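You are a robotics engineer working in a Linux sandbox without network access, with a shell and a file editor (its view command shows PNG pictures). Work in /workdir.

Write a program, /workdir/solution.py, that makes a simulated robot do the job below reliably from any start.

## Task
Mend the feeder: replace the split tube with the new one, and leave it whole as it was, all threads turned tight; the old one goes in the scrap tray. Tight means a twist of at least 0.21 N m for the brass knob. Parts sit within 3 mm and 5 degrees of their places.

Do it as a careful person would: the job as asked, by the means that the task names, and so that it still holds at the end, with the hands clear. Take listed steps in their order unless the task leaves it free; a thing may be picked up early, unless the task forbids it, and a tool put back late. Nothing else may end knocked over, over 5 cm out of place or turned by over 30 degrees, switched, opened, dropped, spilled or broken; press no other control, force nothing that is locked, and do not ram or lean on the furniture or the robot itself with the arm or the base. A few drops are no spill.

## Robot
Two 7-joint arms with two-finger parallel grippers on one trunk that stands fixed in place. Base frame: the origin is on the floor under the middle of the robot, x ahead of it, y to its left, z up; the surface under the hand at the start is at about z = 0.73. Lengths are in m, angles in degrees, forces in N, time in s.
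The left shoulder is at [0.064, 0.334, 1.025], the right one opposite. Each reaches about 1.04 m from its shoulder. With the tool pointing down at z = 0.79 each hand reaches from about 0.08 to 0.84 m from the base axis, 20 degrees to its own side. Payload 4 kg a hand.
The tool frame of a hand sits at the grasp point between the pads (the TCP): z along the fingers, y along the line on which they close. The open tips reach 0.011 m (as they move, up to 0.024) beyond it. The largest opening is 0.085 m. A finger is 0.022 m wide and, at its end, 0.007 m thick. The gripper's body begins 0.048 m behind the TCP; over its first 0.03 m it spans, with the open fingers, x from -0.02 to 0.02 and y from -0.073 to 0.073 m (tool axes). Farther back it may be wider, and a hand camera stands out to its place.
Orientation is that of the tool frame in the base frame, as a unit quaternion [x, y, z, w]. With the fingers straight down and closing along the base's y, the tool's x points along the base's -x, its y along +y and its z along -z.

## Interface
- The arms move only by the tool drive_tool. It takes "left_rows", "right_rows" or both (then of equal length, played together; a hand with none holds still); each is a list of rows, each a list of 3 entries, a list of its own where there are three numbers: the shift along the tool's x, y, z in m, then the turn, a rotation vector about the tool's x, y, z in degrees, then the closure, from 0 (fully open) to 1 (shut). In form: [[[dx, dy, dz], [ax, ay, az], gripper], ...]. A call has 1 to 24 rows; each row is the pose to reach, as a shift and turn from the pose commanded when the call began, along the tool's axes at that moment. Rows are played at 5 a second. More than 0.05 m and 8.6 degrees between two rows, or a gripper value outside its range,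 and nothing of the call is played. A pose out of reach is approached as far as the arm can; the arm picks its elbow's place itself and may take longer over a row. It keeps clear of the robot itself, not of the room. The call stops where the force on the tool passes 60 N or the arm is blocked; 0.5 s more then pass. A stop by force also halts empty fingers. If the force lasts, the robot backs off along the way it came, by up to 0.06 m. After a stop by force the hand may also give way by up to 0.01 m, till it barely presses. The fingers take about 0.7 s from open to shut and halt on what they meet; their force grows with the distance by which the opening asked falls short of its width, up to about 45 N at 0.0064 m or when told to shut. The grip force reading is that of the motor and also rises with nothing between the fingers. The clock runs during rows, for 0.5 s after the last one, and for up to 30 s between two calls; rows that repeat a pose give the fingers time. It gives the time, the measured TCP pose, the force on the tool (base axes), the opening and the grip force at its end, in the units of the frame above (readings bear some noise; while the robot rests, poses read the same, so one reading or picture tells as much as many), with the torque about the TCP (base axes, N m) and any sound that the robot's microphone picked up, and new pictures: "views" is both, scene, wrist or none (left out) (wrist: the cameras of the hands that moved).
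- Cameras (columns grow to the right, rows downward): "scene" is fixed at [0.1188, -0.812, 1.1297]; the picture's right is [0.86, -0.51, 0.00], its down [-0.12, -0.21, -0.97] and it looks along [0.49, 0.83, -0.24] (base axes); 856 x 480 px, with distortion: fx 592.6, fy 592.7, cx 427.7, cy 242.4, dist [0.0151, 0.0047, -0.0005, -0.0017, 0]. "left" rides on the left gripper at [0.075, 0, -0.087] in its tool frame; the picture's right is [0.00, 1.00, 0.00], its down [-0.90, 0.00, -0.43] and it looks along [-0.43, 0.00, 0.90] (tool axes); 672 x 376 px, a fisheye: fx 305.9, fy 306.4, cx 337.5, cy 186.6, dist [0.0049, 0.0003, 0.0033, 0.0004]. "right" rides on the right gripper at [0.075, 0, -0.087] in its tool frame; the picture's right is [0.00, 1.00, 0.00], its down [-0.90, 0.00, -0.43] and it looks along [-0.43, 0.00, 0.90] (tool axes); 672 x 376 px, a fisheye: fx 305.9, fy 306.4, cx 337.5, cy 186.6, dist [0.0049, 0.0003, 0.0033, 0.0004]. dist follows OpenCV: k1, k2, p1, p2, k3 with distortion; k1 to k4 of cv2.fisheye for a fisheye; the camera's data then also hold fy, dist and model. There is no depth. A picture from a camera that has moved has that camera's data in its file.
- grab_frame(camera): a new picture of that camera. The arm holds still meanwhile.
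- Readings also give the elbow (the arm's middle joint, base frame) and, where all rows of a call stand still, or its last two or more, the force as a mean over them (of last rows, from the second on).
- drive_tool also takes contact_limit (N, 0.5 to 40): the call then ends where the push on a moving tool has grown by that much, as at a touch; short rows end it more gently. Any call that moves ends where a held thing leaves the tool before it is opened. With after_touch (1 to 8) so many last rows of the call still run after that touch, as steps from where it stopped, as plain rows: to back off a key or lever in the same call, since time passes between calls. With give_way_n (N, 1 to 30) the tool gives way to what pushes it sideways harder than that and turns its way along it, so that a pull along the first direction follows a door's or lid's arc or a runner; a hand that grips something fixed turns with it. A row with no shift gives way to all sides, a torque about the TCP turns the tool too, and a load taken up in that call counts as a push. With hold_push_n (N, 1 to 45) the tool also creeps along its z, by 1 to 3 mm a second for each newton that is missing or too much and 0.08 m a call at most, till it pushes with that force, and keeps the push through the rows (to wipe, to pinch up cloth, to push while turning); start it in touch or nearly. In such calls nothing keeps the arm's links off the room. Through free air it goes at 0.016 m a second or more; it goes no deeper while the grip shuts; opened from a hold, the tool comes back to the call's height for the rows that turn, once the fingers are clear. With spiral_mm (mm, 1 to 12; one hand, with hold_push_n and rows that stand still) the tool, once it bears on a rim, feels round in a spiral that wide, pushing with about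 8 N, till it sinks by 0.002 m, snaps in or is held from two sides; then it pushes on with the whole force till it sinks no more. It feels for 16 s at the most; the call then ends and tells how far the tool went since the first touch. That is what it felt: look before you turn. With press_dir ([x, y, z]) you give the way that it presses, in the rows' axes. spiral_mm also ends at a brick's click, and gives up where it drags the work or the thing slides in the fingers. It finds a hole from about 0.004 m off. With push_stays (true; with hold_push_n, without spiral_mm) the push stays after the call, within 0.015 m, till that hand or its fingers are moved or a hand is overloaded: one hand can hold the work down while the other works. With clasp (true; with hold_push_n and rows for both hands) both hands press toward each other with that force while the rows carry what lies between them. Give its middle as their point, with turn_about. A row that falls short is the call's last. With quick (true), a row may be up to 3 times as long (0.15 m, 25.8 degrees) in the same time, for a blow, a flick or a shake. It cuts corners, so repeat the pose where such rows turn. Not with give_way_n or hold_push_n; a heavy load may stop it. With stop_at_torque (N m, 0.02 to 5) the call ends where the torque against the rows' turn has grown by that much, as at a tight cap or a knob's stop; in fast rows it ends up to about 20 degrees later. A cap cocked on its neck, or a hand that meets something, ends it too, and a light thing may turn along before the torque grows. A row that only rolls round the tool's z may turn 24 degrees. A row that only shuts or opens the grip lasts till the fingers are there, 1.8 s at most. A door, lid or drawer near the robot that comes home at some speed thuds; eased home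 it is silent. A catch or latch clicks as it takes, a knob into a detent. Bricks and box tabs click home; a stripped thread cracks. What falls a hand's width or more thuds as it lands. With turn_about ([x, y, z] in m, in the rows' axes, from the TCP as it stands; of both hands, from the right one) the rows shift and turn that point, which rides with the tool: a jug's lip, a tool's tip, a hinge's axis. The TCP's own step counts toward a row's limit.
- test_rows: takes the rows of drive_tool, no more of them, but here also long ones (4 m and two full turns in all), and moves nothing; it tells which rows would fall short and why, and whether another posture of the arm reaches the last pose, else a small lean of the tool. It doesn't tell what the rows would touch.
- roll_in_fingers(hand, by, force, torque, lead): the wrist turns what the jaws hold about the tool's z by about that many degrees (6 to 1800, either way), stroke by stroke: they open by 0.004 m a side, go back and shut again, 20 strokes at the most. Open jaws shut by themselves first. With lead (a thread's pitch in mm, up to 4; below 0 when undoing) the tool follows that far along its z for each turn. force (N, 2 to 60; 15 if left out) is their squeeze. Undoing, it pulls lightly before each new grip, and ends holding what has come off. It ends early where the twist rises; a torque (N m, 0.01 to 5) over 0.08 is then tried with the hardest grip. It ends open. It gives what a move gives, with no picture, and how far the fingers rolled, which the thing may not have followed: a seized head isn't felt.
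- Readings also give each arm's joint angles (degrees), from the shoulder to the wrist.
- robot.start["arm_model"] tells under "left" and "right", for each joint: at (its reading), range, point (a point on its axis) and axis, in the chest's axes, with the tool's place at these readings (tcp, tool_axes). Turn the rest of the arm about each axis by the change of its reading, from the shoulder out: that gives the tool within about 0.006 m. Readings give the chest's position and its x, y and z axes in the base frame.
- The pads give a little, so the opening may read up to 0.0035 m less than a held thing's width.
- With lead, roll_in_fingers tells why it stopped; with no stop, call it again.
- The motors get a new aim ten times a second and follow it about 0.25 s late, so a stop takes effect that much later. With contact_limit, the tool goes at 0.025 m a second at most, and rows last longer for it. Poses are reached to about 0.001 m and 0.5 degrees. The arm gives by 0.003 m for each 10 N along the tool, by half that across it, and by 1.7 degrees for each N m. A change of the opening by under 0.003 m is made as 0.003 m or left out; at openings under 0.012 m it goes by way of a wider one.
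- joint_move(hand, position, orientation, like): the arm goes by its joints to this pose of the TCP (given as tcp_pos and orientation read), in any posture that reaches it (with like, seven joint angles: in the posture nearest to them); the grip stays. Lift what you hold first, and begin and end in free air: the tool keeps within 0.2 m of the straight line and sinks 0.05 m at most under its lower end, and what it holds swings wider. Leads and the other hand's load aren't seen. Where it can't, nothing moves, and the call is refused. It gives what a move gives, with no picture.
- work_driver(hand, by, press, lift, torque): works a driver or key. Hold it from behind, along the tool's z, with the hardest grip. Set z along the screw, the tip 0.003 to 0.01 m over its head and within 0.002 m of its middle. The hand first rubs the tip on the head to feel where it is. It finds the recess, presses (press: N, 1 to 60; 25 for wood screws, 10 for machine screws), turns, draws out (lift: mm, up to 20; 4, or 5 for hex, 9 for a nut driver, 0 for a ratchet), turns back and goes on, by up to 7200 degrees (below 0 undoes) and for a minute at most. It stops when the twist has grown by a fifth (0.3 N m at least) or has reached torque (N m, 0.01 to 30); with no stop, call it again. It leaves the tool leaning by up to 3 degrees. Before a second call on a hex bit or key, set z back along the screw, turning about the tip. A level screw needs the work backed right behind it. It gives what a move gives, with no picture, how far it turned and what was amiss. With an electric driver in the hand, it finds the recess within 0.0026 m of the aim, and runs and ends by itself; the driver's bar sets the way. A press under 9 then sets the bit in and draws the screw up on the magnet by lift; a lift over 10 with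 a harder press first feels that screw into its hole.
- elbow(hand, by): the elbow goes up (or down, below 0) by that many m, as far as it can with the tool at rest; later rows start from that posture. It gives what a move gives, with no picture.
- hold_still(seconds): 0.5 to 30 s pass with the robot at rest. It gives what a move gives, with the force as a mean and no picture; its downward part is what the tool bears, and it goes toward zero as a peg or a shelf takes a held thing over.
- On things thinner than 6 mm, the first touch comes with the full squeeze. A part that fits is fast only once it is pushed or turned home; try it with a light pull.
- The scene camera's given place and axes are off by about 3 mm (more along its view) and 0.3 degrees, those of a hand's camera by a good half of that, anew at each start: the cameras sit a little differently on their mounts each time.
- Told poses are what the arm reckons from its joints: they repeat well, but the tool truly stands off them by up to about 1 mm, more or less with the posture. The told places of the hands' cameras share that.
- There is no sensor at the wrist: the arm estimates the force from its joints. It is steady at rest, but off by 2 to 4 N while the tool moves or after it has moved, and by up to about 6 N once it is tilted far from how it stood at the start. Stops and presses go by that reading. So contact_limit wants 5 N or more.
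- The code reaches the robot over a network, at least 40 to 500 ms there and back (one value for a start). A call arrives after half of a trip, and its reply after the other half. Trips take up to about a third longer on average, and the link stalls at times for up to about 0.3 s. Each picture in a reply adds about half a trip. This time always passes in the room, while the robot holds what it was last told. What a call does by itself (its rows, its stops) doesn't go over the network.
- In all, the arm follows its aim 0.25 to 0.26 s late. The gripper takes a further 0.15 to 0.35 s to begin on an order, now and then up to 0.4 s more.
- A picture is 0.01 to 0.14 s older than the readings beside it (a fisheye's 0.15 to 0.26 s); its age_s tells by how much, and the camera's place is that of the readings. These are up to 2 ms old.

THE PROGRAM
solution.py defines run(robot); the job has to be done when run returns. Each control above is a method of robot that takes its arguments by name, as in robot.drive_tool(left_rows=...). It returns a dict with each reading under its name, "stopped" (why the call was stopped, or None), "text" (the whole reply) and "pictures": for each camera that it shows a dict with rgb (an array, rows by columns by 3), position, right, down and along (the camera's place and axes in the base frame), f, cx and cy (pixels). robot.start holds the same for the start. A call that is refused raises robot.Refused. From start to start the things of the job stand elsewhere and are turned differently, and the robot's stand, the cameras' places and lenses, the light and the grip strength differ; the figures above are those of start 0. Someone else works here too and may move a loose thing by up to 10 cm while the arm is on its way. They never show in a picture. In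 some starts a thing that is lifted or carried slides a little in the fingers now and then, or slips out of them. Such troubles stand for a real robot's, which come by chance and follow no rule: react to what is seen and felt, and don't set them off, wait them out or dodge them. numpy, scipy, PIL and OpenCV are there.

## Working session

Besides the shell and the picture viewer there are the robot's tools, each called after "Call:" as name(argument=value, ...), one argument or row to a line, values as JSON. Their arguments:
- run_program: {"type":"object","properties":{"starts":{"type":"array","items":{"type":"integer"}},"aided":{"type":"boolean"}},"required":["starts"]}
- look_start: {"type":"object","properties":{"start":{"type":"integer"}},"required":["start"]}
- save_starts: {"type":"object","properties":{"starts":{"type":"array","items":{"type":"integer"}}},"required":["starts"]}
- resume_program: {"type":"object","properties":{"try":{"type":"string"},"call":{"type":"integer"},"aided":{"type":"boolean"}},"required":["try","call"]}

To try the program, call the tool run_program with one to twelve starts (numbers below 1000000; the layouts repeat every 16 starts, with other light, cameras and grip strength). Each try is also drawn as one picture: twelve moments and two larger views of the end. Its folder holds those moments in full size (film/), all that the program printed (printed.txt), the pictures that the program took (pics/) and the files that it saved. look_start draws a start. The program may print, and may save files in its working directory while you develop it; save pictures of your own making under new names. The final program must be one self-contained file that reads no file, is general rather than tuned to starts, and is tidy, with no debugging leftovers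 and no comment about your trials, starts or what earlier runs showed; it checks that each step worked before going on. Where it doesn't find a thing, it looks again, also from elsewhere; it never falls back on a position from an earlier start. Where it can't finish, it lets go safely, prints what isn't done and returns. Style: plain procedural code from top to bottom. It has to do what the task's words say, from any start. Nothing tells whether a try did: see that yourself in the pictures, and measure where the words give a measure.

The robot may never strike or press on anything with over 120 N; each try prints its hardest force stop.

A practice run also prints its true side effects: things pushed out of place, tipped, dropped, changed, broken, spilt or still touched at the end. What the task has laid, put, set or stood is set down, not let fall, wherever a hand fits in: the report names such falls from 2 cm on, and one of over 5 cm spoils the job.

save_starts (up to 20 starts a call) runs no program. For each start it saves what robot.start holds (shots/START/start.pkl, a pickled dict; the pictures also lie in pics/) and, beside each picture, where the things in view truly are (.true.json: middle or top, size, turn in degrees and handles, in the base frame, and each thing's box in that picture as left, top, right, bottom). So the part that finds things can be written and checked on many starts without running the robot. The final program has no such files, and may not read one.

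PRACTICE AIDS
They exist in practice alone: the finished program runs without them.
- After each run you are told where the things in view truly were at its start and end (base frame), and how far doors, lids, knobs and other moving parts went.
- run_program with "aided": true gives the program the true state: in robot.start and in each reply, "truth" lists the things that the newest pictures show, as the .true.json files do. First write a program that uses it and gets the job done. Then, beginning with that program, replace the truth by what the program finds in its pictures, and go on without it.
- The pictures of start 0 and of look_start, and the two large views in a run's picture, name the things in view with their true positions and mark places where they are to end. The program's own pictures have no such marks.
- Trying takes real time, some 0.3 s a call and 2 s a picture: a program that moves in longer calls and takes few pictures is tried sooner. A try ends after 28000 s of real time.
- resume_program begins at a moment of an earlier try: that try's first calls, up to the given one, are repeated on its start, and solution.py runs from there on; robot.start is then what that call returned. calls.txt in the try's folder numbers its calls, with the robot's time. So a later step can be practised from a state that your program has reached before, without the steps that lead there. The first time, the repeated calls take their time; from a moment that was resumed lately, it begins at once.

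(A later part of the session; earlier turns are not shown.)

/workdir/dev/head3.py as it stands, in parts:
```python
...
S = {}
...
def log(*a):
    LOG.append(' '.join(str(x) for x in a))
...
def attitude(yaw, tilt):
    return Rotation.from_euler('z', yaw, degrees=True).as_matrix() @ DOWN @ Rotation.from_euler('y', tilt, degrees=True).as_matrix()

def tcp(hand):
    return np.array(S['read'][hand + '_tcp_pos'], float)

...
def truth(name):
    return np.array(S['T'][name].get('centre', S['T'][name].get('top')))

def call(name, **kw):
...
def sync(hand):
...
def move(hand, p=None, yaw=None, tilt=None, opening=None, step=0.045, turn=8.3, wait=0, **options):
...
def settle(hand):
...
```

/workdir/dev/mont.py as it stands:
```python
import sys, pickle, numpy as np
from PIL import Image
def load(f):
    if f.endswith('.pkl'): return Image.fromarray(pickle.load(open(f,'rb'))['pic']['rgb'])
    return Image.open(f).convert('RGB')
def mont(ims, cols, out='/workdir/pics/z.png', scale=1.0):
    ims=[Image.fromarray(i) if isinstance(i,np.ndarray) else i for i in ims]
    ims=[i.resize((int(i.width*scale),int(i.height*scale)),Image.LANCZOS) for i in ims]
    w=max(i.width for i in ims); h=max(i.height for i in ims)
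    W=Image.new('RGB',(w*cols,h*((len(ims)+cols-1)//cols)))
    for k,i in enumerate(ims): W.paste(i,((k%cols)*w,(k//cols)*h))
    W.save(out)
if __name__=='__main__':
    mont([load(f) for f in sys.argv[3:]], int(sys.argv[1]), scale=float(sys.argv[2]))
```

```bash
cd /workdir; cat > dev/vis.py <<'E'
import numpy as np, cv2
from scipy.optimize import minimize
from scipy.spatial.transform import Rotation
TABLE = 0.73
UP = np.array([0.0, 0.0, 1.0])

# Colours as (log R/G, log G/B, log G), relative to the table top.
PALETTE = {
    'table': [(-0.02, -0.04, 0.08), (0.02, 0.03, -0.08), (0.08, 0.07, -0.42), (0.11, 0.11, -0.75)],
    'paper': [(-0.1, -0.22, 0.1), (-0.1, -0.25, -0.4)],
    'dark': [(-0.08, -0.2, -1.2), (-0.05, -0.15, -2.0), (0.0, -0.05, -2.8), (0.2, 0.1, -2.3)],
    'dish': [(-0.22, -0.1, -0.75), (-0.33, -0.11, -1.0), (-0.3, -0.08, -1.4), (-0.42, -0.09, -1.8)],
    'new tube': [(-0.12, 0.3, -0.35), (-0.2, 0.55, -0.65), (-0.27, 0.7, -0.9), (-0.45, 0.75, -1.25), (-0.3, 0.35, -1.4)],
    'bore': [(0.0, 0.18, -0.6), (0.02, 0.25, -1.0), (0.05, 0.25, -1.6)],
    'split tube': [(0.01, 0.0, -0.8), (0.08, 0.0, -1.15), (0.15, 0.05, -1.6)],
    'roof': [(0.2, 0.26, -0.08), (0.31, 0.3, -0.3), (0.42, 0.31, -0.53), (0.52, 0.36, -0.78), (0.61, 0.45, -1.1), (0.72, 0.56, -1.5)],
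    'collar': [(0.18, 0.17, -0.24), (0.24, 0.18, -0.37), (0.29, 0.18, -0.57), (0.33, 0.21, -0.85), (0.4, 0.3, -1.2)],
    'knob': [(0.04, 0.3, -0.05), (0.1, 0.48, -0.22), (0.23, 0.61, -0.6), (0.33, 0.76, -0.8), (0.4, 0.9, -1.1), (0.17, 0.65, -1.2)],
    'tray': [(0.57, -0.05, -0.7), (0.75, -0.09, -1.0), (0.96, -0.03, -1.45), (1.15, 0.03, -1.85)],
}

def project(view, points):
    d = (np.asarray(points, float) - view['position']) @ view['axes']
    r = np.hypot(d[..., 0], d[..., 1]) + 1e-9
    t = np.arctan2(r, d[..., 2])
    k = view['dist']
    s = t * (1 + t**2 * (k[0] + t**2 * (k[1] + t**2 * (k[2] + t**2 * k[3])))) / r
    return d[..., :2] * s[..., None] * view['focal'] + view['middle']

def hull(pixels):
    return cv2.convexHull(np.int32(np.round(pixels.reshape(-1, 2) * 16)))

def tip_reach(width):
    return 0.0245 - 0.0135 * ((width - 0.012) / 0.073) ** 2

def make_view(pic, p, R, width):
    view = dict(position=np.array(pic['position']), axes=np.column_stack([pic['right'], pic['down'], pic['along']]),
                dist=pic['dist'], focal=np.array([pic['f'], pic['fy']]), middle=np.array([pic['cx'], pic['cy']]), tcp=p, tool=R, rgb=pic['rgb'])
    rgb = np.log(cv2.GaussianBlur(pic['rgb'].astype(np.float32), (0, 0), 0.7) + 8)
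    colour = np.dstack([rgb[..., 0] - rgb[..., 1], rgb[..., 1] - rgb[..., 2], rgb[..., 1]])
    rows, cols = np.indices(colour.shape[:2])
    seen = np.uint8(np.hypot(cols - pic['cx'], rows - pic['cy']) < 1.07 * pic['f'])
    tip = tip_reach(width)
    for side in (-1, 1):
        a = width / 2
        finger = [[x, side * y, z] for x in (-0.0125, 0.0125) for y in (a - 0.001, a + 0.009) for z in (tip + 0.001, tip - 0.04)]
        link = [[x, side * y, z] for x in (-0.02, 0.019) for y, z in ((a - 0.001, tip - 0.04), (a + 0.014, tip - 0.028), (a + 0.034, tip - 0.043), (0.07, -0.06), (0.004, -0.06))]
        for shape in (finger, link):
            cv2.fillConvexPoly(seen, hull(project(view, p + np.array(shape) @ R.T)), 0, shift=4)
    wood = colour[(seen > 0) & (abs(colour[..., 0] - 0.12) < 0.12) & (abs(colour[..., 1] - 0.25) < 0.17) & (abs(cols - pic['cx']) < 250)]
    wood = wood[wood[:, 2] > np.percentile(wood[:, 2], 80) - 0.3]
    colour = (colour - np.median(wood, axis=0)) * np.float32([1, 1, 0.3])
    far = {}
    for name, samples in PALETTE.items():
        far[name] = np.sqrt(np.min([((colour - np.float32(s) * np.float32([1, 1, 0.3])) ** 2).sum(-1) for s in samples], axis=0))
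    nearest = np.min(list(far.values()), axis=0)
    like = {name: np.exp((nearest - d) / 0.025) for name, d in far.items()}
    total = sum(like.values())
    view['is'] = {name: l / total * seen for name, l in like.items()}
    view['seen'] = seen
    return view
E
cat > dev/vt.py <<'E'
import sys, glob, time, pickle; sys.path.insert(0,'/workdir/dev')
from vis import *
from mont import mont
def L(f): return pickle.load(open(f,'rb'))
def V(f):
    d=L(f); v=make_view(d['pic'],d['p'],d['R'],d['w']); v['T']=d['T']; return v
COL={'table':(230,230,230),'paper':(150,150,255),'dark':(30,30,30),'dish':(0,200,200),'new tube':(0,200,0),'bore':(0,90,0),'split tube':(130,130,130),'roof':(255,120,0),'collar':(255,0,255),'knob':(255,255,0),'tray':(255,0,0)}
def paint(v):
    im=sum(v['is'][k][...,None]*np.array(c) for k,c in COL.items())
    return np.uint8(np.where(v['seen'][...,None]>0,im,np.minimum(255,v['rgb']*1.5+40)))
E
python3 - <<'E'
import sys; sys.path.insert(0,'/workdir/dev')
from vt import *
ims=[]
for f in ['017_start21/survey_right','017_start31/survey_left','017_start20/feeder1','017_start24/llar_far','017_start27/knob_near','017_start29/llar_held','017_start31/new1','017_start21/old_parked','017_start27/knob_over','017_start22/trouble_right','016_start1/lying','017_start29/llar_on']:
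    t=time.time(); v=V('runs/'+f+'.pkl'); ims+=[paint(v)]
print(time.time()-t)
mont(ims,3,scale=0.8)
E
```

```text
0.3664388656616211
```

View /workdir/pics/z.png

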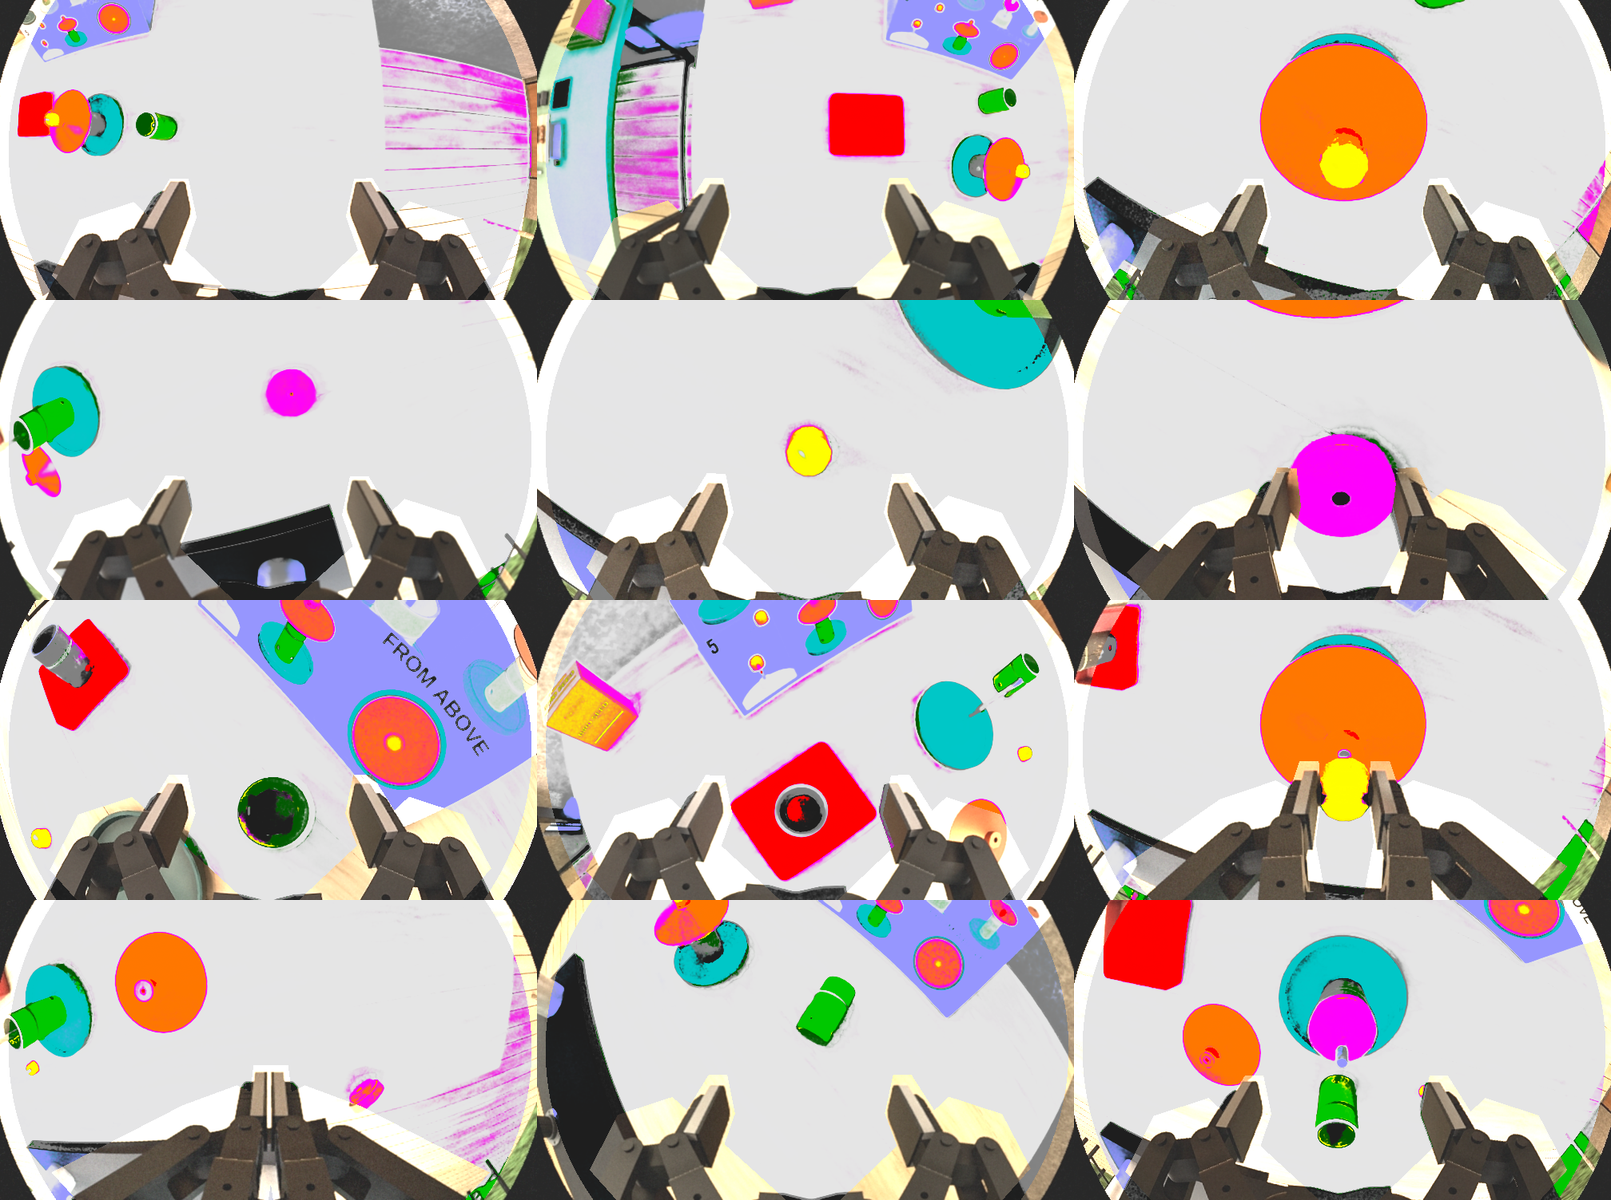

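```bash
cd /workdir; cat >> dev/vis.py <<'E'

# Outlines as (radius, height over the foot), and the colours that belong to each.
TUBE = [(0.028, 0.0), (0.028, 0.05), (0.0275, 0.097), (0.024, 0.1)]
SHAPES = {
    'dish': ([(0.078, 0.0), (0.08, 0.025)], ['dish']),
    'new tube': (TUBE, ['new tube', 'bore', 'dark']),
    'split tube': (TUBE, ['split tube', 'dark']),
    'bore': ([(0.024, 0.0)], ['bore', 'dark', 'split tube', 'new tube']),
    'roof': ([(0.07, 0.0), (0.07, 0.002), (0.014, 0.042)], ['roof', 'collar', 'knob']),
    'collar': ([(0.02, 0.0), (0.0285, 0.008), (0.0285, 0.022)], ['collar', 'roof', 'dark']),
    'knob': ([(0.0148, 0.0), (0.0148, 0.016), (0.0135, 0.019), (0.01, 0.023), (0.005, 0.0263), (0.001, 0.027)], ['knob', 'roof']),
}

def height(part):
    return SHAPES[part][0][-1][1]

def surface(part, centre, axis, grow=0.0):
    a = np.cross(axis, [1.0, 0.0, 0.0] if abs(axis[0]) < 0.9 else [0.0, 1.0, 0.0])
    a /= np.linalg.norm(a)
    angles = np.linspace(0, 2 * np.pi, 40, endpoint=False)[:, None]
    ring = np.cos(angles) * a + np.sin(angles) * np.cross(axis, a)
    return np.vstack([centre + (z - height(part) / 2) * axis + (r + grow) * ring for r, z in SHAPES[part][0]])

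def inside(image, outline):
    """Sum of an image within an outline, and the outline's area."""
    low = np.maximum(outline.min(axis=(0, 1)) // 16, 0)
    high = outline.max(axis=(0, 1)) // 16 + 2
    part = image[low[1]:max(high[1], 0), low[0]:max(high[0], 0)]
    if part.size == 0:
        return 0.0
    mask = cv2.fillConvexPoly(np.zeros(part.shape, np.uint8), outline - low * 16, 1, shift=4)
    return float(np.sum(part, where=mask > 0))

def evidence(view, part):
    key = 'for ' + part
    if key not in view:
        own = sum(view['is'][c] for c in SHAPES[part][1])
        view[key] = np.float32(1.3 * own - 0.3 * view['seen'] - 0.7 * (view['is']['table'] + view['is']['paper']))
    return view[key]

def match(part, views, centre, axis):
    points = surface(part, centre, axis)
    return sum(inside(evidence(v, part), hull(project(v, points))) for v in views)

def fit(part, views, centre, axis, shifts, turns=(), step=0.004):
    basis = np.array([np.r_[s, 0, 0, 0] for s in shifts] + [np.r_[0, 0, 0, t] * 30 for t in turns], float)
    def pose(x):
        twist = x @ basis
        return centre + twist[:3], Rotation.from_rotvec(twist[3:]).apply(axis)
    x = np.zeros(len(basis))
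    for size in (step, step / 3):
        result = minimize(lambda x: -match(part, views, *pose(x)), x, method='Nelder-Mead',
                          options=dict(initial_simplex=x + size * np.vstack([np.zeros(len(x)), np.eye(len(x))]), xatol=5e-5, fatol=2, maxfev=80 * len(x)))
        x = result.x
    return (*pose(x), -result.fun)
E
cat > dev/t1.py <<'E'
from vt import *
X,Y,Z=np.eye(3)
N={'knob':'brass knob','collar':'wooden collar','roof':'copper roof','dish':'feeder dish','new tube':'new tube'}
for run in sorted(glob.glob('runs/017_*')):
    A=[];B=[];zs=[]; t0=time.time()
    for t in ('feeder1','feeder2','feeder3','feeder0','feeder4'):
        v=V(f'{run}/{t}.pkl'); c=np.array(v['T']['copper roof']['centre'])
        p,_,s=fit('roof',[v],c+[0.002,0.002,0],UP,np.eye(3))
        A.append(np.c_[np.eye(2),v['tool'][:2,:2]]); B.append(p[:2]); zs.append(p[2]-0.875)
    A=np.vstack(A);B=np.hstack(B); x=np.linalg.lstsq(A[:6],B[:6],rcond=None)[0]
    e=np.r_[x[2:],-np.mean(zs[:3])]
    print(run[-2:],'c',((x[:2]-c[:2])*1e3).round(1),'e',(e*1e3).round(1),'res',((B-A@x)*1e3).round(1),'z',(np.array(zs)*1e3).round(1),round(time.time()-t0,1))
    s=''
    for t,part in (('roof_on','roof'),('llar_on','collar'),('llar_on','dish'),('rod','dish'),('llar_far','collar'),('llar_near','collar'),('llar_at','collar'),('llar_over','dish'),('roof_near','roof'),('knob_far','knob'),('knob_near','knob'),('knob_at','knob')):
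        try: d=L(f'{run}/{t}.pkl')
        except: continue
        d['pic']['position']=d['pic']['position']-d['R']@e
        v=make_view(d['pic'],d['p'],d['R'],d['w']); c=np.array(d['T'][N[part]]['centre'])
        if part=='dish': c[2]=0.7425
        p,_,_=fit(part,[v],c+[0.002,0.002,0],UP,[X,Y])
        s+=f" {t[:1]}{t[-4:]}/{part[:1]} {(d['R'].T@(p-c)*1e3)[0]:.1f},{(d['R'].T@(p-c)*1e3)[1]:.1f}"
    print('     ',s)
E
python3 dev/t1.py
```

```text
16 c [-2.3  0.7] e [-2.  -0.4  3.7] res [ 0.2  0.1  0.  -0.3 -0.2  0.2 -0.1 -0.1 -0.   0.1] z [-4.3 -3.3 -3.6 -4.  -3.8] 2.3
       rf_on/r -0.3,-2.0 lr_on/c -0.3,-1.4 lr_on/d -0.2,-1.1 rrod/d -0.8,-0.3 l_far/c -1.4,-1.4 lnear/c -1.8,-0.7 lr_at/c -1.1,0.2
18 c [0.5 1.7] e [ 3.  -1.2 -3.6] res [-0.   0.2  0.3 -0.1 -0.2 -0.1 -0.2  0.5 -0.3  0.4] z [3.5 3.8 3.5 3.2 3.3] 1.9
       rf_on/r 0.8,-0.5 lr_on/c 1.5,-1.5 lr_on/d 0.5,-1.4
19 c [-0.7 -0.2] e [-2.1  2.8  4.4] res [-0.  -0.  -0.   0.1  0.  -0.  -0.2 -0.7 -0.2  0.5] z [-4.4 -4.2 -4.8 -5.4 -3.3] 2.2
       rf_on/r -0.6,0.1
20 c [0.6 1.5] e [-0.9  0.3  1.2] res [ 0.2  0.6  0.6 -0.6 -0.8 -0.  -2.4  0.6 -0.9  0.8] z [ 0.8 -1.8 -2.6 -3.2 -2.7] 2.1
       rf_on/r 0.8,-0.9 lr_on/c 1.7,-0.4 lr_on/d 1.4,-0.8 rrod/d -1.9,-1.1 l_far/c 0.8,-0.6 lnear/c 1.7,-1.1 lr_at/c 1.8,-0.7 lover/d -0.5,-0.9 rnear/r -0.1,-1.1 k_far/k -0.6,-0.8 knear/k -1.1,-1.5 kb_at/k -0.7,-0.7
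21 c [-0.4  1.1] e [-1.  -3.7  3.2] res [-0.2  0.5  0.7 -0.1 -0.5 -0.4 -0.8 -0.8  0.1  0.3] z [-3.6 -2.9 -3.1 -3.9 -3.6] 1.9
       rf_on/r -0.8,-0.1 lr_on/c 0.3,-0.6 lr_on/d -0.5,-0.6 rrod/d -1.4,-0.4 l_far/c -1.0,-1.6 lnear/c -0.1,-0.4 lr_at/c -0.1,-0.7 lover/d -1.6,0.2 rnear/r -1.8,-0.3 k_far/k -3.0,0.1 knear/k -3.1,-1.3 kb_at/k -2.7,-0.8
22 c [-0.4  1.1] e [ 0.2 -0.8 -0. ] res [ 0.2  0.2  0.1 -0.4 -0.3  0.2 -0.2 -0.4 -0.3  0.2] z [-0.3 -0.2  0.6 -0.5  0.6] 1.8
       rf_on/r -0.5,-2.0 lr_on/c 0.8,-1.1 lr_on/d 0.2,-1.3 rrod/d -0.6,-1.1 l_far/c -0.7,-1.1 lnear/c -0.6,-0.7 lr_at/c -0.3,-0.7
23 c [-1.   1.5] e [ 3.3 -0.9 -2.7] res [ 0.2 -0.  -0.2 -0.2 -0.   0.2  0.4 -0.4 -0.1  0. ] z [2.4 3.  2.8 2.6 2.3] 1.8
       rf_on/r -0.7,-1.8
24 c [-0.6 -1.4] e [ 0.7 -0.6  5.2] res [ 0.1 -0.  -0.1 -0.1 -0.   0.1  0.6 -0.2  0.1  0.8] z [-4.7 -5.9 -5.2 -4.4 -5.2] 1.8
       rf_on/r -0.9,1.2 lr_on/c -0.5,0.7 lr_on/d -0.8,1.3 rrod/d -0.8,1.7 l_far/c -0.1,0.9 lnear/c -0.4,1.1 lr_at/c -0.3,1.0 lover/d -1.3,1.6 rnear/r -1.5,1.2 k_far/k -0.0,0.5 knear/k -1.8,1.8 kb_at/k -2.0,2.3
26 c [ 0.2 -1.6] e [ 0.8 -0.5 -1.5] res [-0.2  0.1  0.2  0.2  0.  -0.3  1.1 -0.2  0.5  0.1] z [1.4 1.8 1.3 2.5 2. ] 1.8
       rf_on/r 0.0,0.6 lr_on/c 2.0,1.7 lr_on/d 1.5,1.8 rrod/d 0.3,2.4 l_far/c -0.4,1.6 lnear/c 0.7,0.3 lr_at/c 0.9,0.9 lover/d -1.3,2.3 rnear/r -0.0,1.7
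27 c [-2.4  0.1] e [1.5 0.1 0.2] res [-0.3  0.2  0.4  0.2 -0.1 -0.4  0.4 -0.1  0.2  0.4] z [-0.4 -0.4  0.   0.5 -0.1] 1.8
       rf_on/r -2.3,-0.9 lr_on/c -1.8,-0.1 lr_on/d -1.8,0.5 rrod/d -1.9,0.1 l_far/c -1.4,0.3 lnear/c -1.4,0.1 lr_at/c -1.3,0.4 lover/d -1.7,-0.1 rnear/r -1.8,-0.9 k_far/k -1.4,-1.5 knear/k -2.6,-1.4 kb_at/k -3.3,-1.1
29 c [-0.8  1. ] e [-0.1 -1.8  2.9] res [-0.2 -0.1  0.   0.2  0.1 -0.2  1.1  0.5 -0.   0.4] z [-4.1 -2.2 -2.4 -1.7 -2.5] 1.9
       rf_on/r 0.8,-0.6 lr_on/c 0.1,-1.1 lr_on/d 0.4,-1.0 rrod/d -0.1,-0.3 l_far/c -0.9,-1.2 lnear/c 0.0,-1.1 lr_at/c -0.1,-1.2 lover/d 1.6,-0.8 rnear/r -0.5,-1.3 k_far/k -2.0,-2.2 knear/k -2.0,-1.2 kb_at/k -2.2,-1.7
31 c [-0.5  0.1] e [ 1.5 -0.7 -1.3] res [-0.1 -0.1 -0.   0.1  0.1 -0.1  0.  -0.1  0.1 -0.2] z [0.8 1.7 1.3 0.7 1.1] 1.8
       rf_on/r -0.0,-0.4 lr_on/c -0.0,-0.2 lr_on/d -0.1,1.0 rrod/d -0.5,1.0 l_far/c -1.4,0.2 lnear/c -0.3,-0.4 lr_at/c -0.1,-0.3 lover/d -0.6,0.3 rnear/r -1.5,-0.8 k_far/k -1.6,-0.8 knear/k -1.9,-0.5 kb_at/k -2.1,-0.9
```

```bash
cd /workdir; cat >> dev/vt.py <<'E'
X,Y,Z=np.eye(3)
def overlay(v,part,c,a,size=300,half=None,cls=False):
    uv=project(v,surface(part,c,a)); m=(uv.max(0)+uv.min(0))/2; half=half or max(20,0.65*(uv.max(0)-uv.min(0)).max()); k=size/2/half
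    M=np.array([[k,0,size/2-k*m[0]],[0,k,size/2-k*m[1]]])
    im=cv2.warpAffine(paint(v) if cls else v['rgb'],M,(size,size),flags=cv2.INTER_LINEAR)
    cv2.polylines(im,[hull(uv*k+M[:,2])],True,(0,0,255),1,cv2.LINE_AA,4)
    return im
E
python3 - <<'E'
import sys; sys.path.insert(0,'/workdir/dev')
from vt import *
N={'knob':'brass knob','collar':'wooden collar','roof':'copper roof','dish':'feeder dish','new tube':'new tube'}
a=[];b=[]
for f,part in (('21/knob_near','knob'),('27/knob_at','knob'),('29/knob_over','knob'),('20/feeder0','roof'),('26/llar_on','collar'),('20/rod','dish')):
    v=V(f'runs/017_start{f}.pkl'); c=np.array(v['T'][N[part]]['centre'])
    if part=='dish': c[2]=0.7425
    p,u,_=fit(part,[v],c,UP,[X,Y,Z]); print(p-c)
    a.append(overlay(v,part,p,u,280)); b.append(overlay(v,part,p,u,280,cls=True))
mont(a+b,6)
E
```

```text
[-0.00072581  0.00749016 -0.00606944]
[-0.00228647  0.00016969 -0.00059487]
[0.05728528 0.01637012 0.05766318]
[-0.00252863  0.00141231 -0.00328438]
[0.00313367 0.0004495  0.00201925]
[-3.53909328e-03  3.14830282e-05 -8.46595513e-03]
```

View /workdir/pics/z.png

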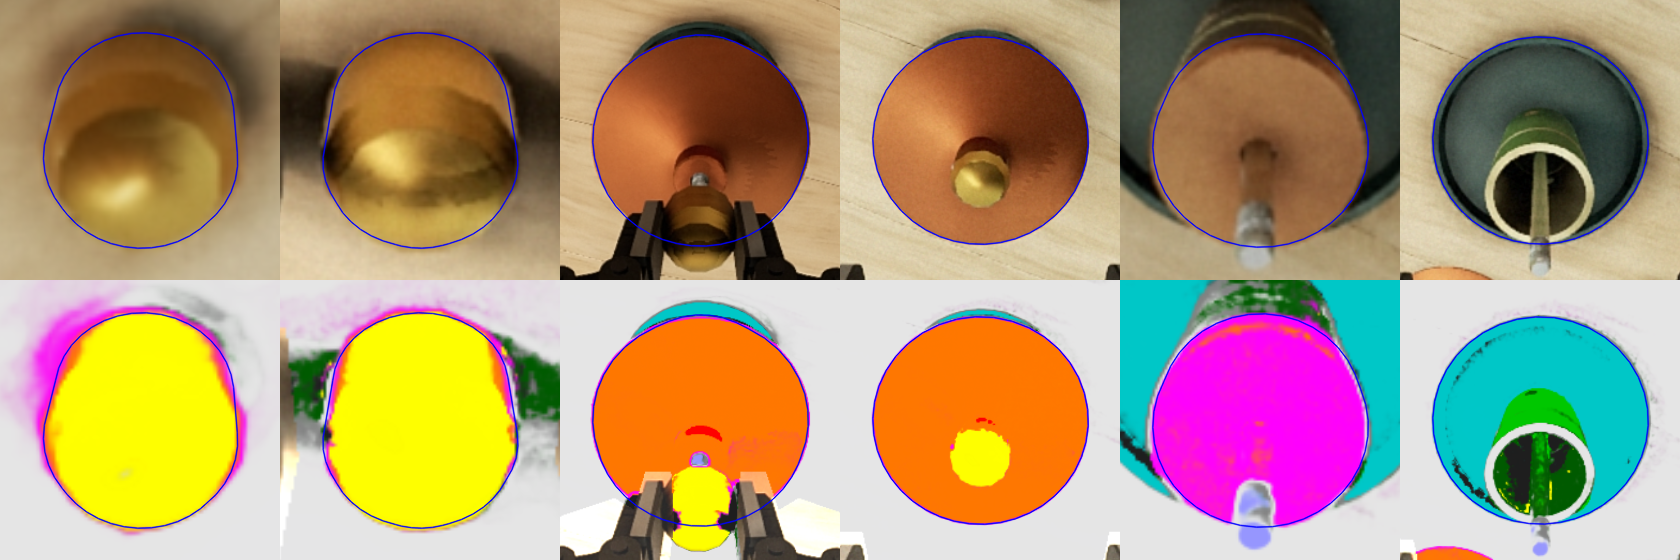

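```bash
cd /workdir; grep "^look" runs/017_start20/log.txt | awk '{printf "%s:%s ",$2,$3}'; python3 - <<'E'
t=open('dev/head3.py').read()+'''    h = 'right'
    S['aim']['left']['yaw'] = 180; sync('left')
    call('drive_tool', right_rows=[[[0,0,0],[0,0,0],1]], views='wrist')
    S['aim'][h]['grip'] = 1.0
    c = np.array([0.6156, -0.0795]); y0 = S['aim'][h]['yaw']
    R = attitude(y0, 0)
    for dx, dy, tilt in ((0,0,0), (2,0,0), (3,0,0), (-3,0,0), (0,3,0), (0,-3,0), (4.5,0,0), (0,-4.5,0), (0,0,6)):
        q = c + (R @ [dx, dy, 0])[:2] / 1000
        move(h, [*q, 0.945], y0, tilt); settle(h)
        r = move(h, [*q, 0.92], step=0.004, contact_limit=6)
        z = tcp(h)[2]
        s = f"{dx} {dy} {tilt}: z {z:.4f} F {r[h + '_ft_force']} knob {truth(K)} {S['T'][K]['tilt']} dish {truth(D)}"
        if z > 0.9325:
            r = call('drive_tool', right_rows=[[[0,0,0],[0,0,0],1]] * 2, hold_push_n=8, spiral_mm=6)
            sync(h)
            s += f" -> spiral {tcp(h)} {truth(K)} {truth(D)} {[l for l in r['text'].split(chr(10)) if not l.startswith(('left_', 'right_', 'chest', 'taken'))]}"
        print(s)
        move(h, [*tcp(h)[:2], 0.945], step=0.005)
'''
open('solution.py','w').write(t)
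E
```

```text
survey_left:3 survey_right:4 feeder0:6 feeder1:8 feeder2:10 feeder3:12 feeder4:17 knob_up:51 roof_on:58 roof_up:65 llar_on:72 llar_up:79 old0:89 old1:91 old_up:96 old_tray:98 old_parked:104 new0:107 new1:109 new_at:113 new_held:115 new_up:117 new_over:119 new_low:122 new_seated:127 rod:132 llar_far:135 llar_near:137 llar_at:142 llar_held:144 llar_over:148 llar_seated:154 roof_far:156 roof_near:158 roof_at:164 roof_held:166 roof_over:170 roof_seated:176 knob_far:178 knob_near:180 knob_at:184 knob_held:186 knob_over:192 done:225 
```

Call:
resume_program(
  try="017_start20",
  call=192,
  aided=true,
)

```text
start 20: the program ran to its end; ended at 403 s after 42 calls; force stops 0; side effects: feeder knob is still touched; picture: runs/019_start20/film.png
truly, at the start (base frame, m): feeder dish middle [0.615, -0.081, 0.819], turned -164.0 degrees; new tube middle [0.794, -0.117, 0.78], turned 178.0 degrees; copper roof middle [0.615, -0.081, 0.875], turned -164.0 degrees; brass knob middle [0.615, -0.081, 0.909], turned -164.0 degrees; split tube middle [0.615, -0.081, 0.79], turned -164.0 degrees; feeder scrap top [0.73, 0.3, 0.734], turned -90.0 degrees
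truly, at the end (base frame, m): feeder dish middle [0.615, -0.081, 0.819], turned -164.0 degrees; new tube middle [0.615, -0.081, 0.79], turned -143.0 degrees; wooden collar middle [0.616, -0.081, 0.843], turned -164.0 degrees; copper roof middle [0.615, -0.081, 0.875], turned -156.0 degrees; brass knob middle [0.615, -0.08, 0.933], turned -174.0 degrees; split tube middle [0.731, 0.3, 0.784], turned -135.0 degrees; feeder scrap top [0.73, 0.3, 0.734], turned -90.0 degrees; bird feeder leaflet middle [0.963, -0.009, 0.863], turned -85.0 degrees; scrap tray middle [0.73, 0.3, 0.747], turned -90.0 degrees
22] [0.615, -0.081, 0.917] 0 L [0.5489, 0.3801, 1.1494] R [0.6146, -0.0808, 0.9295]
4.5 0 0: z 0.9346 F [1.2, 1.0, 1.6] knob [ 0.62  -0.078  0.922] 0 dish [ 0.615 -0.081  0.819] -> spiral [ 0.6146 -0.0808  0.9295] [ 0.615 -0.081  0.917] [ 0.615 -0.081  0.819] ['time: 378.8', "right joints allow a turn about the tool's z of: [190.0, -200.0]", 'the right tool went since the first touch: [-0.0052, -0.003, -0.0053]', 'stopped in row 2 (right hand): it sank and bears again, or is held from two sides; the commanded pose is now the measured one']
MOVED 32 380.2 brass knob [0.615, -0.081, 0.917] [0.615, -0.081, 0.932] 0 L [0.5488, 0.3801, 1.1495] R [0.6143, -0.0808, 0.9448]
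MOVED 33 381.0 brass knob [0.615, -0.081, 0.932] [0.614, -0.076, 0.933] 0 L [0.5488, 0.3801, 1.1495] R [0.6134, -0.0761, 0.9452]
MOVED 35 383.4 brass knob [0.614, -0.075, 0.932] [0.615, -0.075, 0.922] 0 L [0.5488, 0.3801, 1.1495] R [0.614, -0.075, 0.9345]
MOVED 36 389.6 brass knob [0.615, -0.075, 0.922] [0.615, -0.081, 0.917] 0 L [0.5488, 0.3801, 1.1495] R [0.6146, -0.0812, 0.9295]
0 -4.5 0: z 0.9345 F [-1.2, 1.6, 1.0] knob [ 0.615 -0.075  0.922] 0 dish [ 0.615 -0.081  0.819] -> spiral [ 0.6146 -0.0812  0.9295] [ 0.615 -0.081  0.917] [ 0.615 -0.081  0.819] ['time: 389.6', "right joints allow a turn about the tool's z of: [190.0, -200.0]", 'the right tool went since the first touch: [0.0005, -0.0061, -0.0051]', 'stopped in row 2 (right hand): it sank and bears again, or is held from two sides; the commanded pose is now the measured one']
MOVED 37 390.9 brass knob [0.615, -0.081, 0.917] [0.615, -0.081, 0.933] 0 L [0.5489, 0.3801, 1.1495] R [0.6144, -0.0806, 0.9454]
MOVED 40 394.1 brass knob [0.618, -0.079, 0.933] [0.617, -0.078, 0.923] 6 L [0.5488, 0.3801, 1.1495] R [0.6149, -0.0789, 0.9349]
MOVED 41 401.2 brass knob [0.617, -0.078, 0.923] [0.615, -0.081, 0.917] 0 L [0.5488, 0.3801, 1.1495] R [0.6133, -0.0815, 0.9289]
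0 0 6: z 0.9349 F [0.3, 2.1, 0.5] knob [ 0.617 -0.078  0.923] 6 dish [ 0.615 -0.081  0.819] -> spiral [ 0.6133 -0.0815  0.9289] [ 0.615 -0.081  0.917] [ 0.615 -0.081  0.819] ['time: 401.2', "right joints allow a turn about the tool's z of: [200.0, -210.0]", 'the right tool went since the first touch: [-0.0018, -0.0026, -0.0058]', 'stopped in row 2 (right hand): it sank and bears again, or is held from two sides; the commanded pose is now the measured one']
MOVED 42 402.6 brass knob [0.615, -0.081, 0.917] [0.615, -0.08, 0.933] 1 L [0.5489, 0.3801, 1.1495] R [0.6132, -0.0809, 0.9451]
```

```bash
cd /workdir; grep -v MOVED runs/019_start20/printed.txt | cut -c1-150
```

```text
0 0 0: z 0.9354 F [1.1, 1.2, 0.8] knob [ 0.616 -0.079  0.922] 0 dish [ 0.615 -0.081  0.819] -> spiral [ 0.6148 -0.0811  0.9303] [ 0.615 -0.081  0.917]
2 0 0: z 0.9353 F [0.6, 1.0, 1.6] knob [ 0.618 -0.078  0.922] 0 dish [ 0.615 -0.081  0.819] -> spiral [ 0.6149 -0.0809  0.93  ] [ 0.615 -0.081  0.917]
3 0 0: z 0.9352 F [1.2, 0.5, 1.5] knob [ 0.619 -0.078  0.922] 0 dish [ 0.615 -0.081  0.819] -> spiral [ 0.6147 -0.0808  0.9299] [ 0.615 -0.081  0.917]
-3 0 0: z 0.9350 F [1.7, 1.6, 1.0] knob [ 0.613 -0.08   0.922] 0 dish [ 0.615 -0.081  0.819] -> spiral [ 0.6143 -0.081   0.9298] [ 0.615 -0.081  0.917
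0 3 0: z 0.9350 F [0.6, 1.7, 2.2] knob [ 0.618 -0.082  0.922] 1 dish [ 0.615 -0.081  0.819] -> spiral [ 0.6185 -0.0755  0.9349] [ 0.619 -0.075  0.922]
0 -3 0: z 0.9349 F [1.4, 1.1, 0.5] knob [ 0.615 -0.077  0.922] 1 dish [ 0.615 -0.081  0.819] -> spiral [ 0.6145 -0.0809  0.9297] [ 0.615 -0.081  0.917
4.5 0 0: z 0.9346 F [1.2, 1.0, 1.6] knob [ 0.62  -0.078  0.922] 0 dish [ 0.615 -0.081  0.819] -> spiral [ 0.6146 -0.0808  0.9295] [ 0.615 -0.081  0.91
0 -4.5 0: z 0.9345 F [-1.2, 1.6, 1.0] knob [ 0.615 -0.075  0.922] 0 dish [ 0.615 -0.081  0.819] -> spiral [ 0.6146 -0.0812  0.9295] [ 0.615 -0.081  0.
0 0 6: z 0.9349 F [0.3, 2.1, 0.5] knob [ 0.617 -0.078  0.923] 6 dish [ 0.615 -0.081  0.819] -> spiral [ 0.6133 -0.0815  0.9289] [ 0.615 -0.081  0.917]
```

```bash
cd /workdir; sed -i "s/(0.001, 0.027)\], \['knob', 'roof'\])/(0.001, 0.027)], ['knob'])/" dev/vis.py; cat > dev/t2.py <<'E'
from vt import *
def fingers(d):
    # darkness evidence of the two finger ends
    pic=d['pic']; g=cv2.GaussianBlur(pic['rgb'].astype(np.float32),(0,0),0.7)
    return g
for run in sorted(glob.glob('runs/017_*')):
    A=[];B=[];zs=[]
    for t in ('feeder1','feeder2','feeder3'):
        v=V(f'{run}/{t}.pkl'); c=np.array(v['T']['copper roof']['centre'])
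        p,_,s=fit('roof',[v],c+[0.002,0.002,0],UP,np.eye(3))
        A.append(np.c_[np.eye(2),v['tool'][:2,:2]]); B.append(p[:2]); zs.append(p[2]-0.875)
    A=np.vstack(A);B=np.hstack(B); x=np.linalg.lstsq(A[:6],B[:6],rcond=None)[0]
    e=np.r_[x[2:],-np.mean(zs[:3])]
    s=f"{run[-2:]} e {(e*1e3).round(1)}"
    for t,part,dz in (('knob_up','knob',0.0135),('roof_up','roof',0.031),('llar_up','collar',0.021),('llar_over','collar',0.021),('roof_over','roof',0.031),('knob_over','knob',0.0135)):
        try: d=L(f'{run}/{t}.pkl')
        except: continue
        d['pic']['position']=d['pic']['position']-d['R']@e
        v=make_view(d['pic'],d['p'],d['R'],d['w'])
        p,u,_=fit(part,[v],d['p']+dz*d['R'][:,2],UP,d['R'].T[:2])
        o=d['R'].T@(p-d['p'])*1e3
        s+=f" | {t[:1]}{t[-2:]} {o[0]:.1f},{o[1]:.1f}"
    print(s)
E
python3 dev/t2.py; python3 - <<'E'
import sys; sys.path.insert(0,'/workdir/dev')
from vt import *
ims=[]
for s in (16,18,21,24):
    d=L(f'runs/017_start{s}/survey_right.pkl'); v=V(f'runs/017_start{s}/survey_right.pkl')
    im=cv2.resize(d['pic']['rgb'][220:340,130:260],None,fx=3.2,fy=3.2,interpolation=cv2.INTER_CUBIC)
    a=d['w']/2
    for q in project(v,d['p']+np.array([[x,-y,z] for x in (-0.011,0.011) for y in (a,a+0.007) for z in (0.011,-0.025)])@d['R'].T):
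        cv2.circle(im,tuple(np.int32((q-[130,220]+0.5)*3.2)),2,(255,0,0),-1)
    ims.append(im)
mont(ims,4)
E
```

```text
16 e [-2.  -0.4  3.7] | kup -1.8,-0.5 | rup 0.5,-0.7 | lup -0.8,-1.0
18 e [ 3.  -1.2 -3.6] | kup 1.2,-0.3 | rup 1.3,-0.8 | lup 1.5,-0.8
19 e [-2.1  2.8  4.4] | kup -1.8,1.1 | rup -0.8,0.3
20 e [-0.9  0.3  1.2] | kup -0.7,-0.9 | rup -0.4,-1.1 | lup 0.8,-1.4 | ler 2.3,-1.9 | rer -0.6,-1.0 | ker -0.3,-1.6
21 e [-1.  -3.7  3.2] | kup -2.6,1.0 | rup -1.5,0.2 | lup -0.8,0.7 | ler -1.7,0.4 | rer -2.2,0.1 | ker -3.6,-0.2
22 e [ 0.2 -0.8 -0. ] | kup 0.4,0.9 | rup -0.2,-0.2 | lup 1.1,0.5
23 e [ 3.3 -0.9 -2.7] | kup 1.4,-2.3
24 e [ 0.7 -0.6  5.2] | kup -3.1,2.4 | rup -1.8,1.1 | lup -1.3,1.3 | ler -2.0,1.3 | rer -1.6,2.4 | ker -3.6,1.3
26 e [ 0.8 -0.5 -1.5] | kup -1.4,2.2 | rup -0.5,1.1 | lup 0.3,1.2 | ler 0.1,1.4
27 e [1.5 0.1 0.2] | kup -3.0,-0.0 | rup -2.6,-0.7 | lup -2.0,-0.3 | ler -0.4,-0.4 | rer -3.1,-0.0 | ker -2.0,0.1
29 e [-0.1 -1.8  2.9] | kup -1.7,-1.4 | rup -0.3,-1.3 | lup 1.2,-1.4 | ler -0.2,-0.6 | rer -0.9,-1.0 | ker -2.2,-1.3
31 e [ 1.5 -0.7 -1.3] | kup -0.9,0.5 | rup -0.6,-0.6 | lup 1.1,-0.9 | ler -1.1,-0.7 | rer -2.4,0.0 | ker -2.1,-1.0
```

View /workdir/pics/z.png

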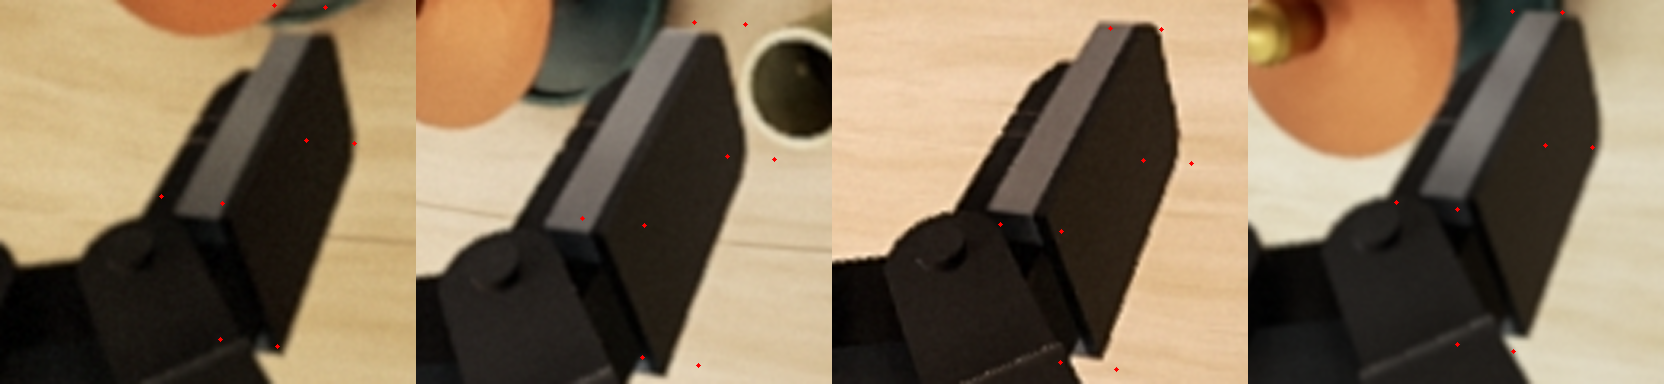

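```bash
cd /workdir; cat >> dev/vis.py <<'E'

def sample(image, pixels):
    pixels = np.float32(pixels).reshape(1, -1, 2)
    return cv2.remap(np.float32(image), pixels[..., 0], pixels[..., 1], cv2.INTER_LINEAR, borderMode=cv2.BORDER_REPLICATE)[0]

def mount_error(views):
    """Where the camera truly sits on its hand, from the outline of the open fingers."""
    light = np.max([v['light'] for v in views], axis=0)
    view = views[0]
    corners = np.array([[0.011, 0.0495, 0.005], [0.011, 0.0495, 0.011], [0.011, 0.0425, 0.011], [-0.011, 0.0425, 0.011], [-0.011, 0.0425, -0.02]])
    edges = np.stack([a + np.linspace(0.15, 0.85, 8)[:, None] * (b - a) for a, b in zip(corners, corners[1:])])
    def contrast(shift, depths):
        total = 0.0
        for side in (-1, 1):
            pixels = project(view, view['tcp'] + (edges * [1, side, 1] - shift) @ view['tool'].T)
            along = pixels[:, -1:] - pixels[:, :1]
            out = side * along[..., ::-1] * [-1, 1] / np.linalg.norm(along, axis=-1, keepdims=True)
            total += sum(np.mean(sample(light, pixels + d * out) - sample(light, pixels - d * out)) for d in depths)
        return total / len(depths) / 2
    grid = np.mgrid[-3:4, -3:4, -3:4].reshape(3, -1).T * 0.002
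    shift = max(grid, key=lambda s: contrast(s, (2, 5)))
    for depths in ((1, 2, 3, 5), (0.7, 1.5)):
        shift = minimize(lambda s: -contrast(s, depths), shift, method='Nelder-Mead',
                         options=dict(initial_simplex=shift + 0.001 * np.vstack([np.zeros(3), np.eye(3)]), xatol=2e-5)).x
    return shift, contrast(shift, (3,))
E
python3 - <<'E'
s=open('dev/vis.py').read()
s=s.replace("    far = {}\n","    view['light'] = np.minimum(np.exp(colour[..., 2] / 0.3), 0.9)\n    far = {}\n")
open('dev/vis.py','w').write(s)
E
cat > dev/t2.py <<'E'
from vt import *
import re
N={'knob':'brass knob','collar':'wooden collar','roof':'copper roof','dish':'feeder dish','new tube':'new tube'}
E=[]; CAL={}
for run in sorted(glob.glob('runs/01[57]_*')):
    h=L(f'{run}/feeder0.pkl')['hand']
    vs=[V(f'{run}/{t}.pkl') for t in ('survey_'+h,'feeder0')]
    e,q=mount_error(vs); E.append(e); CAL[run,h]=e
    o='left' if h=='right' else 'right'
    CAL[run,o]=mount_error([V(f'{run}/survey_{o}.pkl')])[0]; E.append(CAL[run,o])
    s=f"{run[-2:]} e {(e*1e3).round(1)} {q:.2f} single {((mount_error(vs[:1])[0]-e)*1e3).round(1)}"
    for t,part,dz in (('knob_up','knob',0.0135),('roof_up','roof',0.031),('llar_up','collar',0.021),('roof_over','roof',0.031)):
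        try: d=L(f'{run}/{t}.pkl')
        except: continue
        d['pic']['position']=d['pic']['position']+d['R']@e
        v=make_view(d['pic'],d['p'],d['R'],d['w'])
        p,u,_=fit(part,[v],d['p']+dz*d['R'][:,2],UP,d['R'].T[:2])
        o=d['R'].T@(p-d['p'])*1e3; tr=d['R'].T@(np.array(d['T'][N[part]]['centre'])-d['p'])*1e3
        s+=f" | {t[:1]}{t[-2:]} {o[0]-tr[0]:.1f},{o[1]:.1f}"
    d=L(f'{run}/feeder1.pkl'); d['pic']['position']=d['pic']['position']+d['R']@e; v=make_view(d['pic'],d['p'],d['R'],d['w']); c=np.array(d['T'][N['roof']]['centre'])
    s+=f" | roof {(d['R'].T@(fit('roof',[v],c,UP,np.eye(3))[0]-c)*1e3).round(1)}"
    print(s)
print(np.mean(E,0)*1e3,np.std(E,0)*1e3); pickle.dump(CAL,open('dev/cal.pkl','wb'))
E
python3 dev/t2.py
```

```text
t1 e [-0.6 -0.8  2.3] 0.38 single [ 3.8  2.8 -5.9] | kup 2.3,1.0 | rup 0.0,-1.0 | lup 4.1,-1.9 | rer -0.2,-0.9 | roof [ 0.8 -0.8  2.9]
t2 e [1.5 1.2 0.6] 0.46 single [-1.2 -0.2 -1.4] | kup -0.2,1.4 | rup 0.1,-0.1 | lup 4.3,0.3 | rer 0.2,0.6 | roof [0.1 0.  1.9]
t4 e [1.5 1.4 2.5] 0.45 single [-0.1  0.1  0.2] | kup 4.5,0.0 | rup 1.8,-0.6 | lup 6.2,1.4 | roof [ 1.8 -1.6  3.2]
t5 e [-0.5 -1.5  1. ] 0.38 single [-0.2 -0.  -0. ] | kup 2.2,-0.2 | rup 0.9,0.3 | lup 1.8,-0.6 | rer 1.2,-0.0 | roof [1.9 0.1 0.7]
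t7 e [ 0.  -1.7  2.5] 0.42 single [ 3.6 -2.7 -5.4] | kup 2.2,-0.0 | rup 0.7,-0.4 | lup 4.6,0.1 | roof [1.3 0.  2.5]
t9 e [0.2 0.4 0.6] 0.39 single [ 3.3 -1.9 -4.9] | kup 1.7,0.7 | rup 0.6,-0.0 | lup 4.2,-0.5 | roof [0.9 0.1 1.8]
16 e [3.7 0.2 0.1] 0.53 single [-0.2  0.3  0.1] | kup 3.1,-1.2 | rup 0.6,-0.8 | lup 5.4,-1.2 | roof [ 0.  -1.7  4.3]
18 e [-2.5  1.9  4.7] 0.47 single [ 0.4 -0.8  0.3] | kup 1.7,0.6 | rup 1.7,0.2 | lup 2.9,-0.2 | roof [ 1.8 -0.8  1.3]
19 e [ 3.5 -3.4 -0.1] 0.48 single [ 0. -0. -0.] | kup 3.5,1.1 | rup 0.6,-0.0 | roof [1.  0.  4.2]
20 e [2.8 0.3 0.1] 0.52 single [-0.  -0.   0.1] | kup 2.4,-0.2 | rup 1.1,-0.8 | lup 4.1,-1.3 | rer 1.9,-0.5 | roof [ 3.5 -1.  -0.7]
21 e [ 2.8  3.7 -0.2] 0.45 single [ 0.   0.1 -0.1] | kup 2.2,1.4 | rup 0.4,0.9 | lup 1.9,1.3 | rer 0.2,0.7 | roof [ 0.6 -1.3  3.3]
22 e [0.1 1.  2.7] 0.49 single [ 0.3 -0.7  0.1] | kup 2.1,1.6 | rup -0.0,0.5 | lup 4.0,0.4 | roof [ 0.8 -1.   3. ]
23 e [-1.2  1.3  5.4] 0.45 single [-0.  -0.1  0.4] | kup 6.8,-2.1 | roof [ 1.9 -1.1  2.9]
24 e [ 1.5 -0.9 -1.5] 0.52 single [ 0.7 -0.6 -0.4] | kup 2.3,0.2 | rup 0.1,-0.2 | lup 4.4,-0.2 | rer 0.9,0.7 | roof [ 1.2 -0.5  3.2]
26 e [-0.4 -1.2  4.1] 0.49 single [ 0.   0.  -0.1] | kup 1.1,-0.1 | rup 0.0,-0.6 | lup 2.6,-1.5 | roof [-0.3 -0.4  2.6]
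27 e [ 1.7 -0.2  3.6] 0.43 single [-0.  0. -0.] | kup 3.6,-0.2 | rup 1.4,-0.7 | lup 5.2,0.3 | rer 0.9,-0.1 | roof [ 0.7 -1.1  4.2]
29 e [1.5 2.4 0.4] 0.53 single [ 0. -0. -0.] | kup 2.7,-1.6 | rup 1.1,-0.3 | lup 5.9,-0.7 | rer 1.3,-0.3 | roof [ 0.8 -0.5  4.4]
31 e [ 0.5 -0.1  4. ] 0.49 single [ 0.  0. -0.] | kup 3.0,-1.2 | rup 1.4,-1.3 | lup 6.0,-1.5 | rer 0.2,-1.1 | roof [ 1.5 -1.2  3.3]
[0.90476592 0.22405046 2.02040148] [1.67758564 1.38744793 1.69981434]
```

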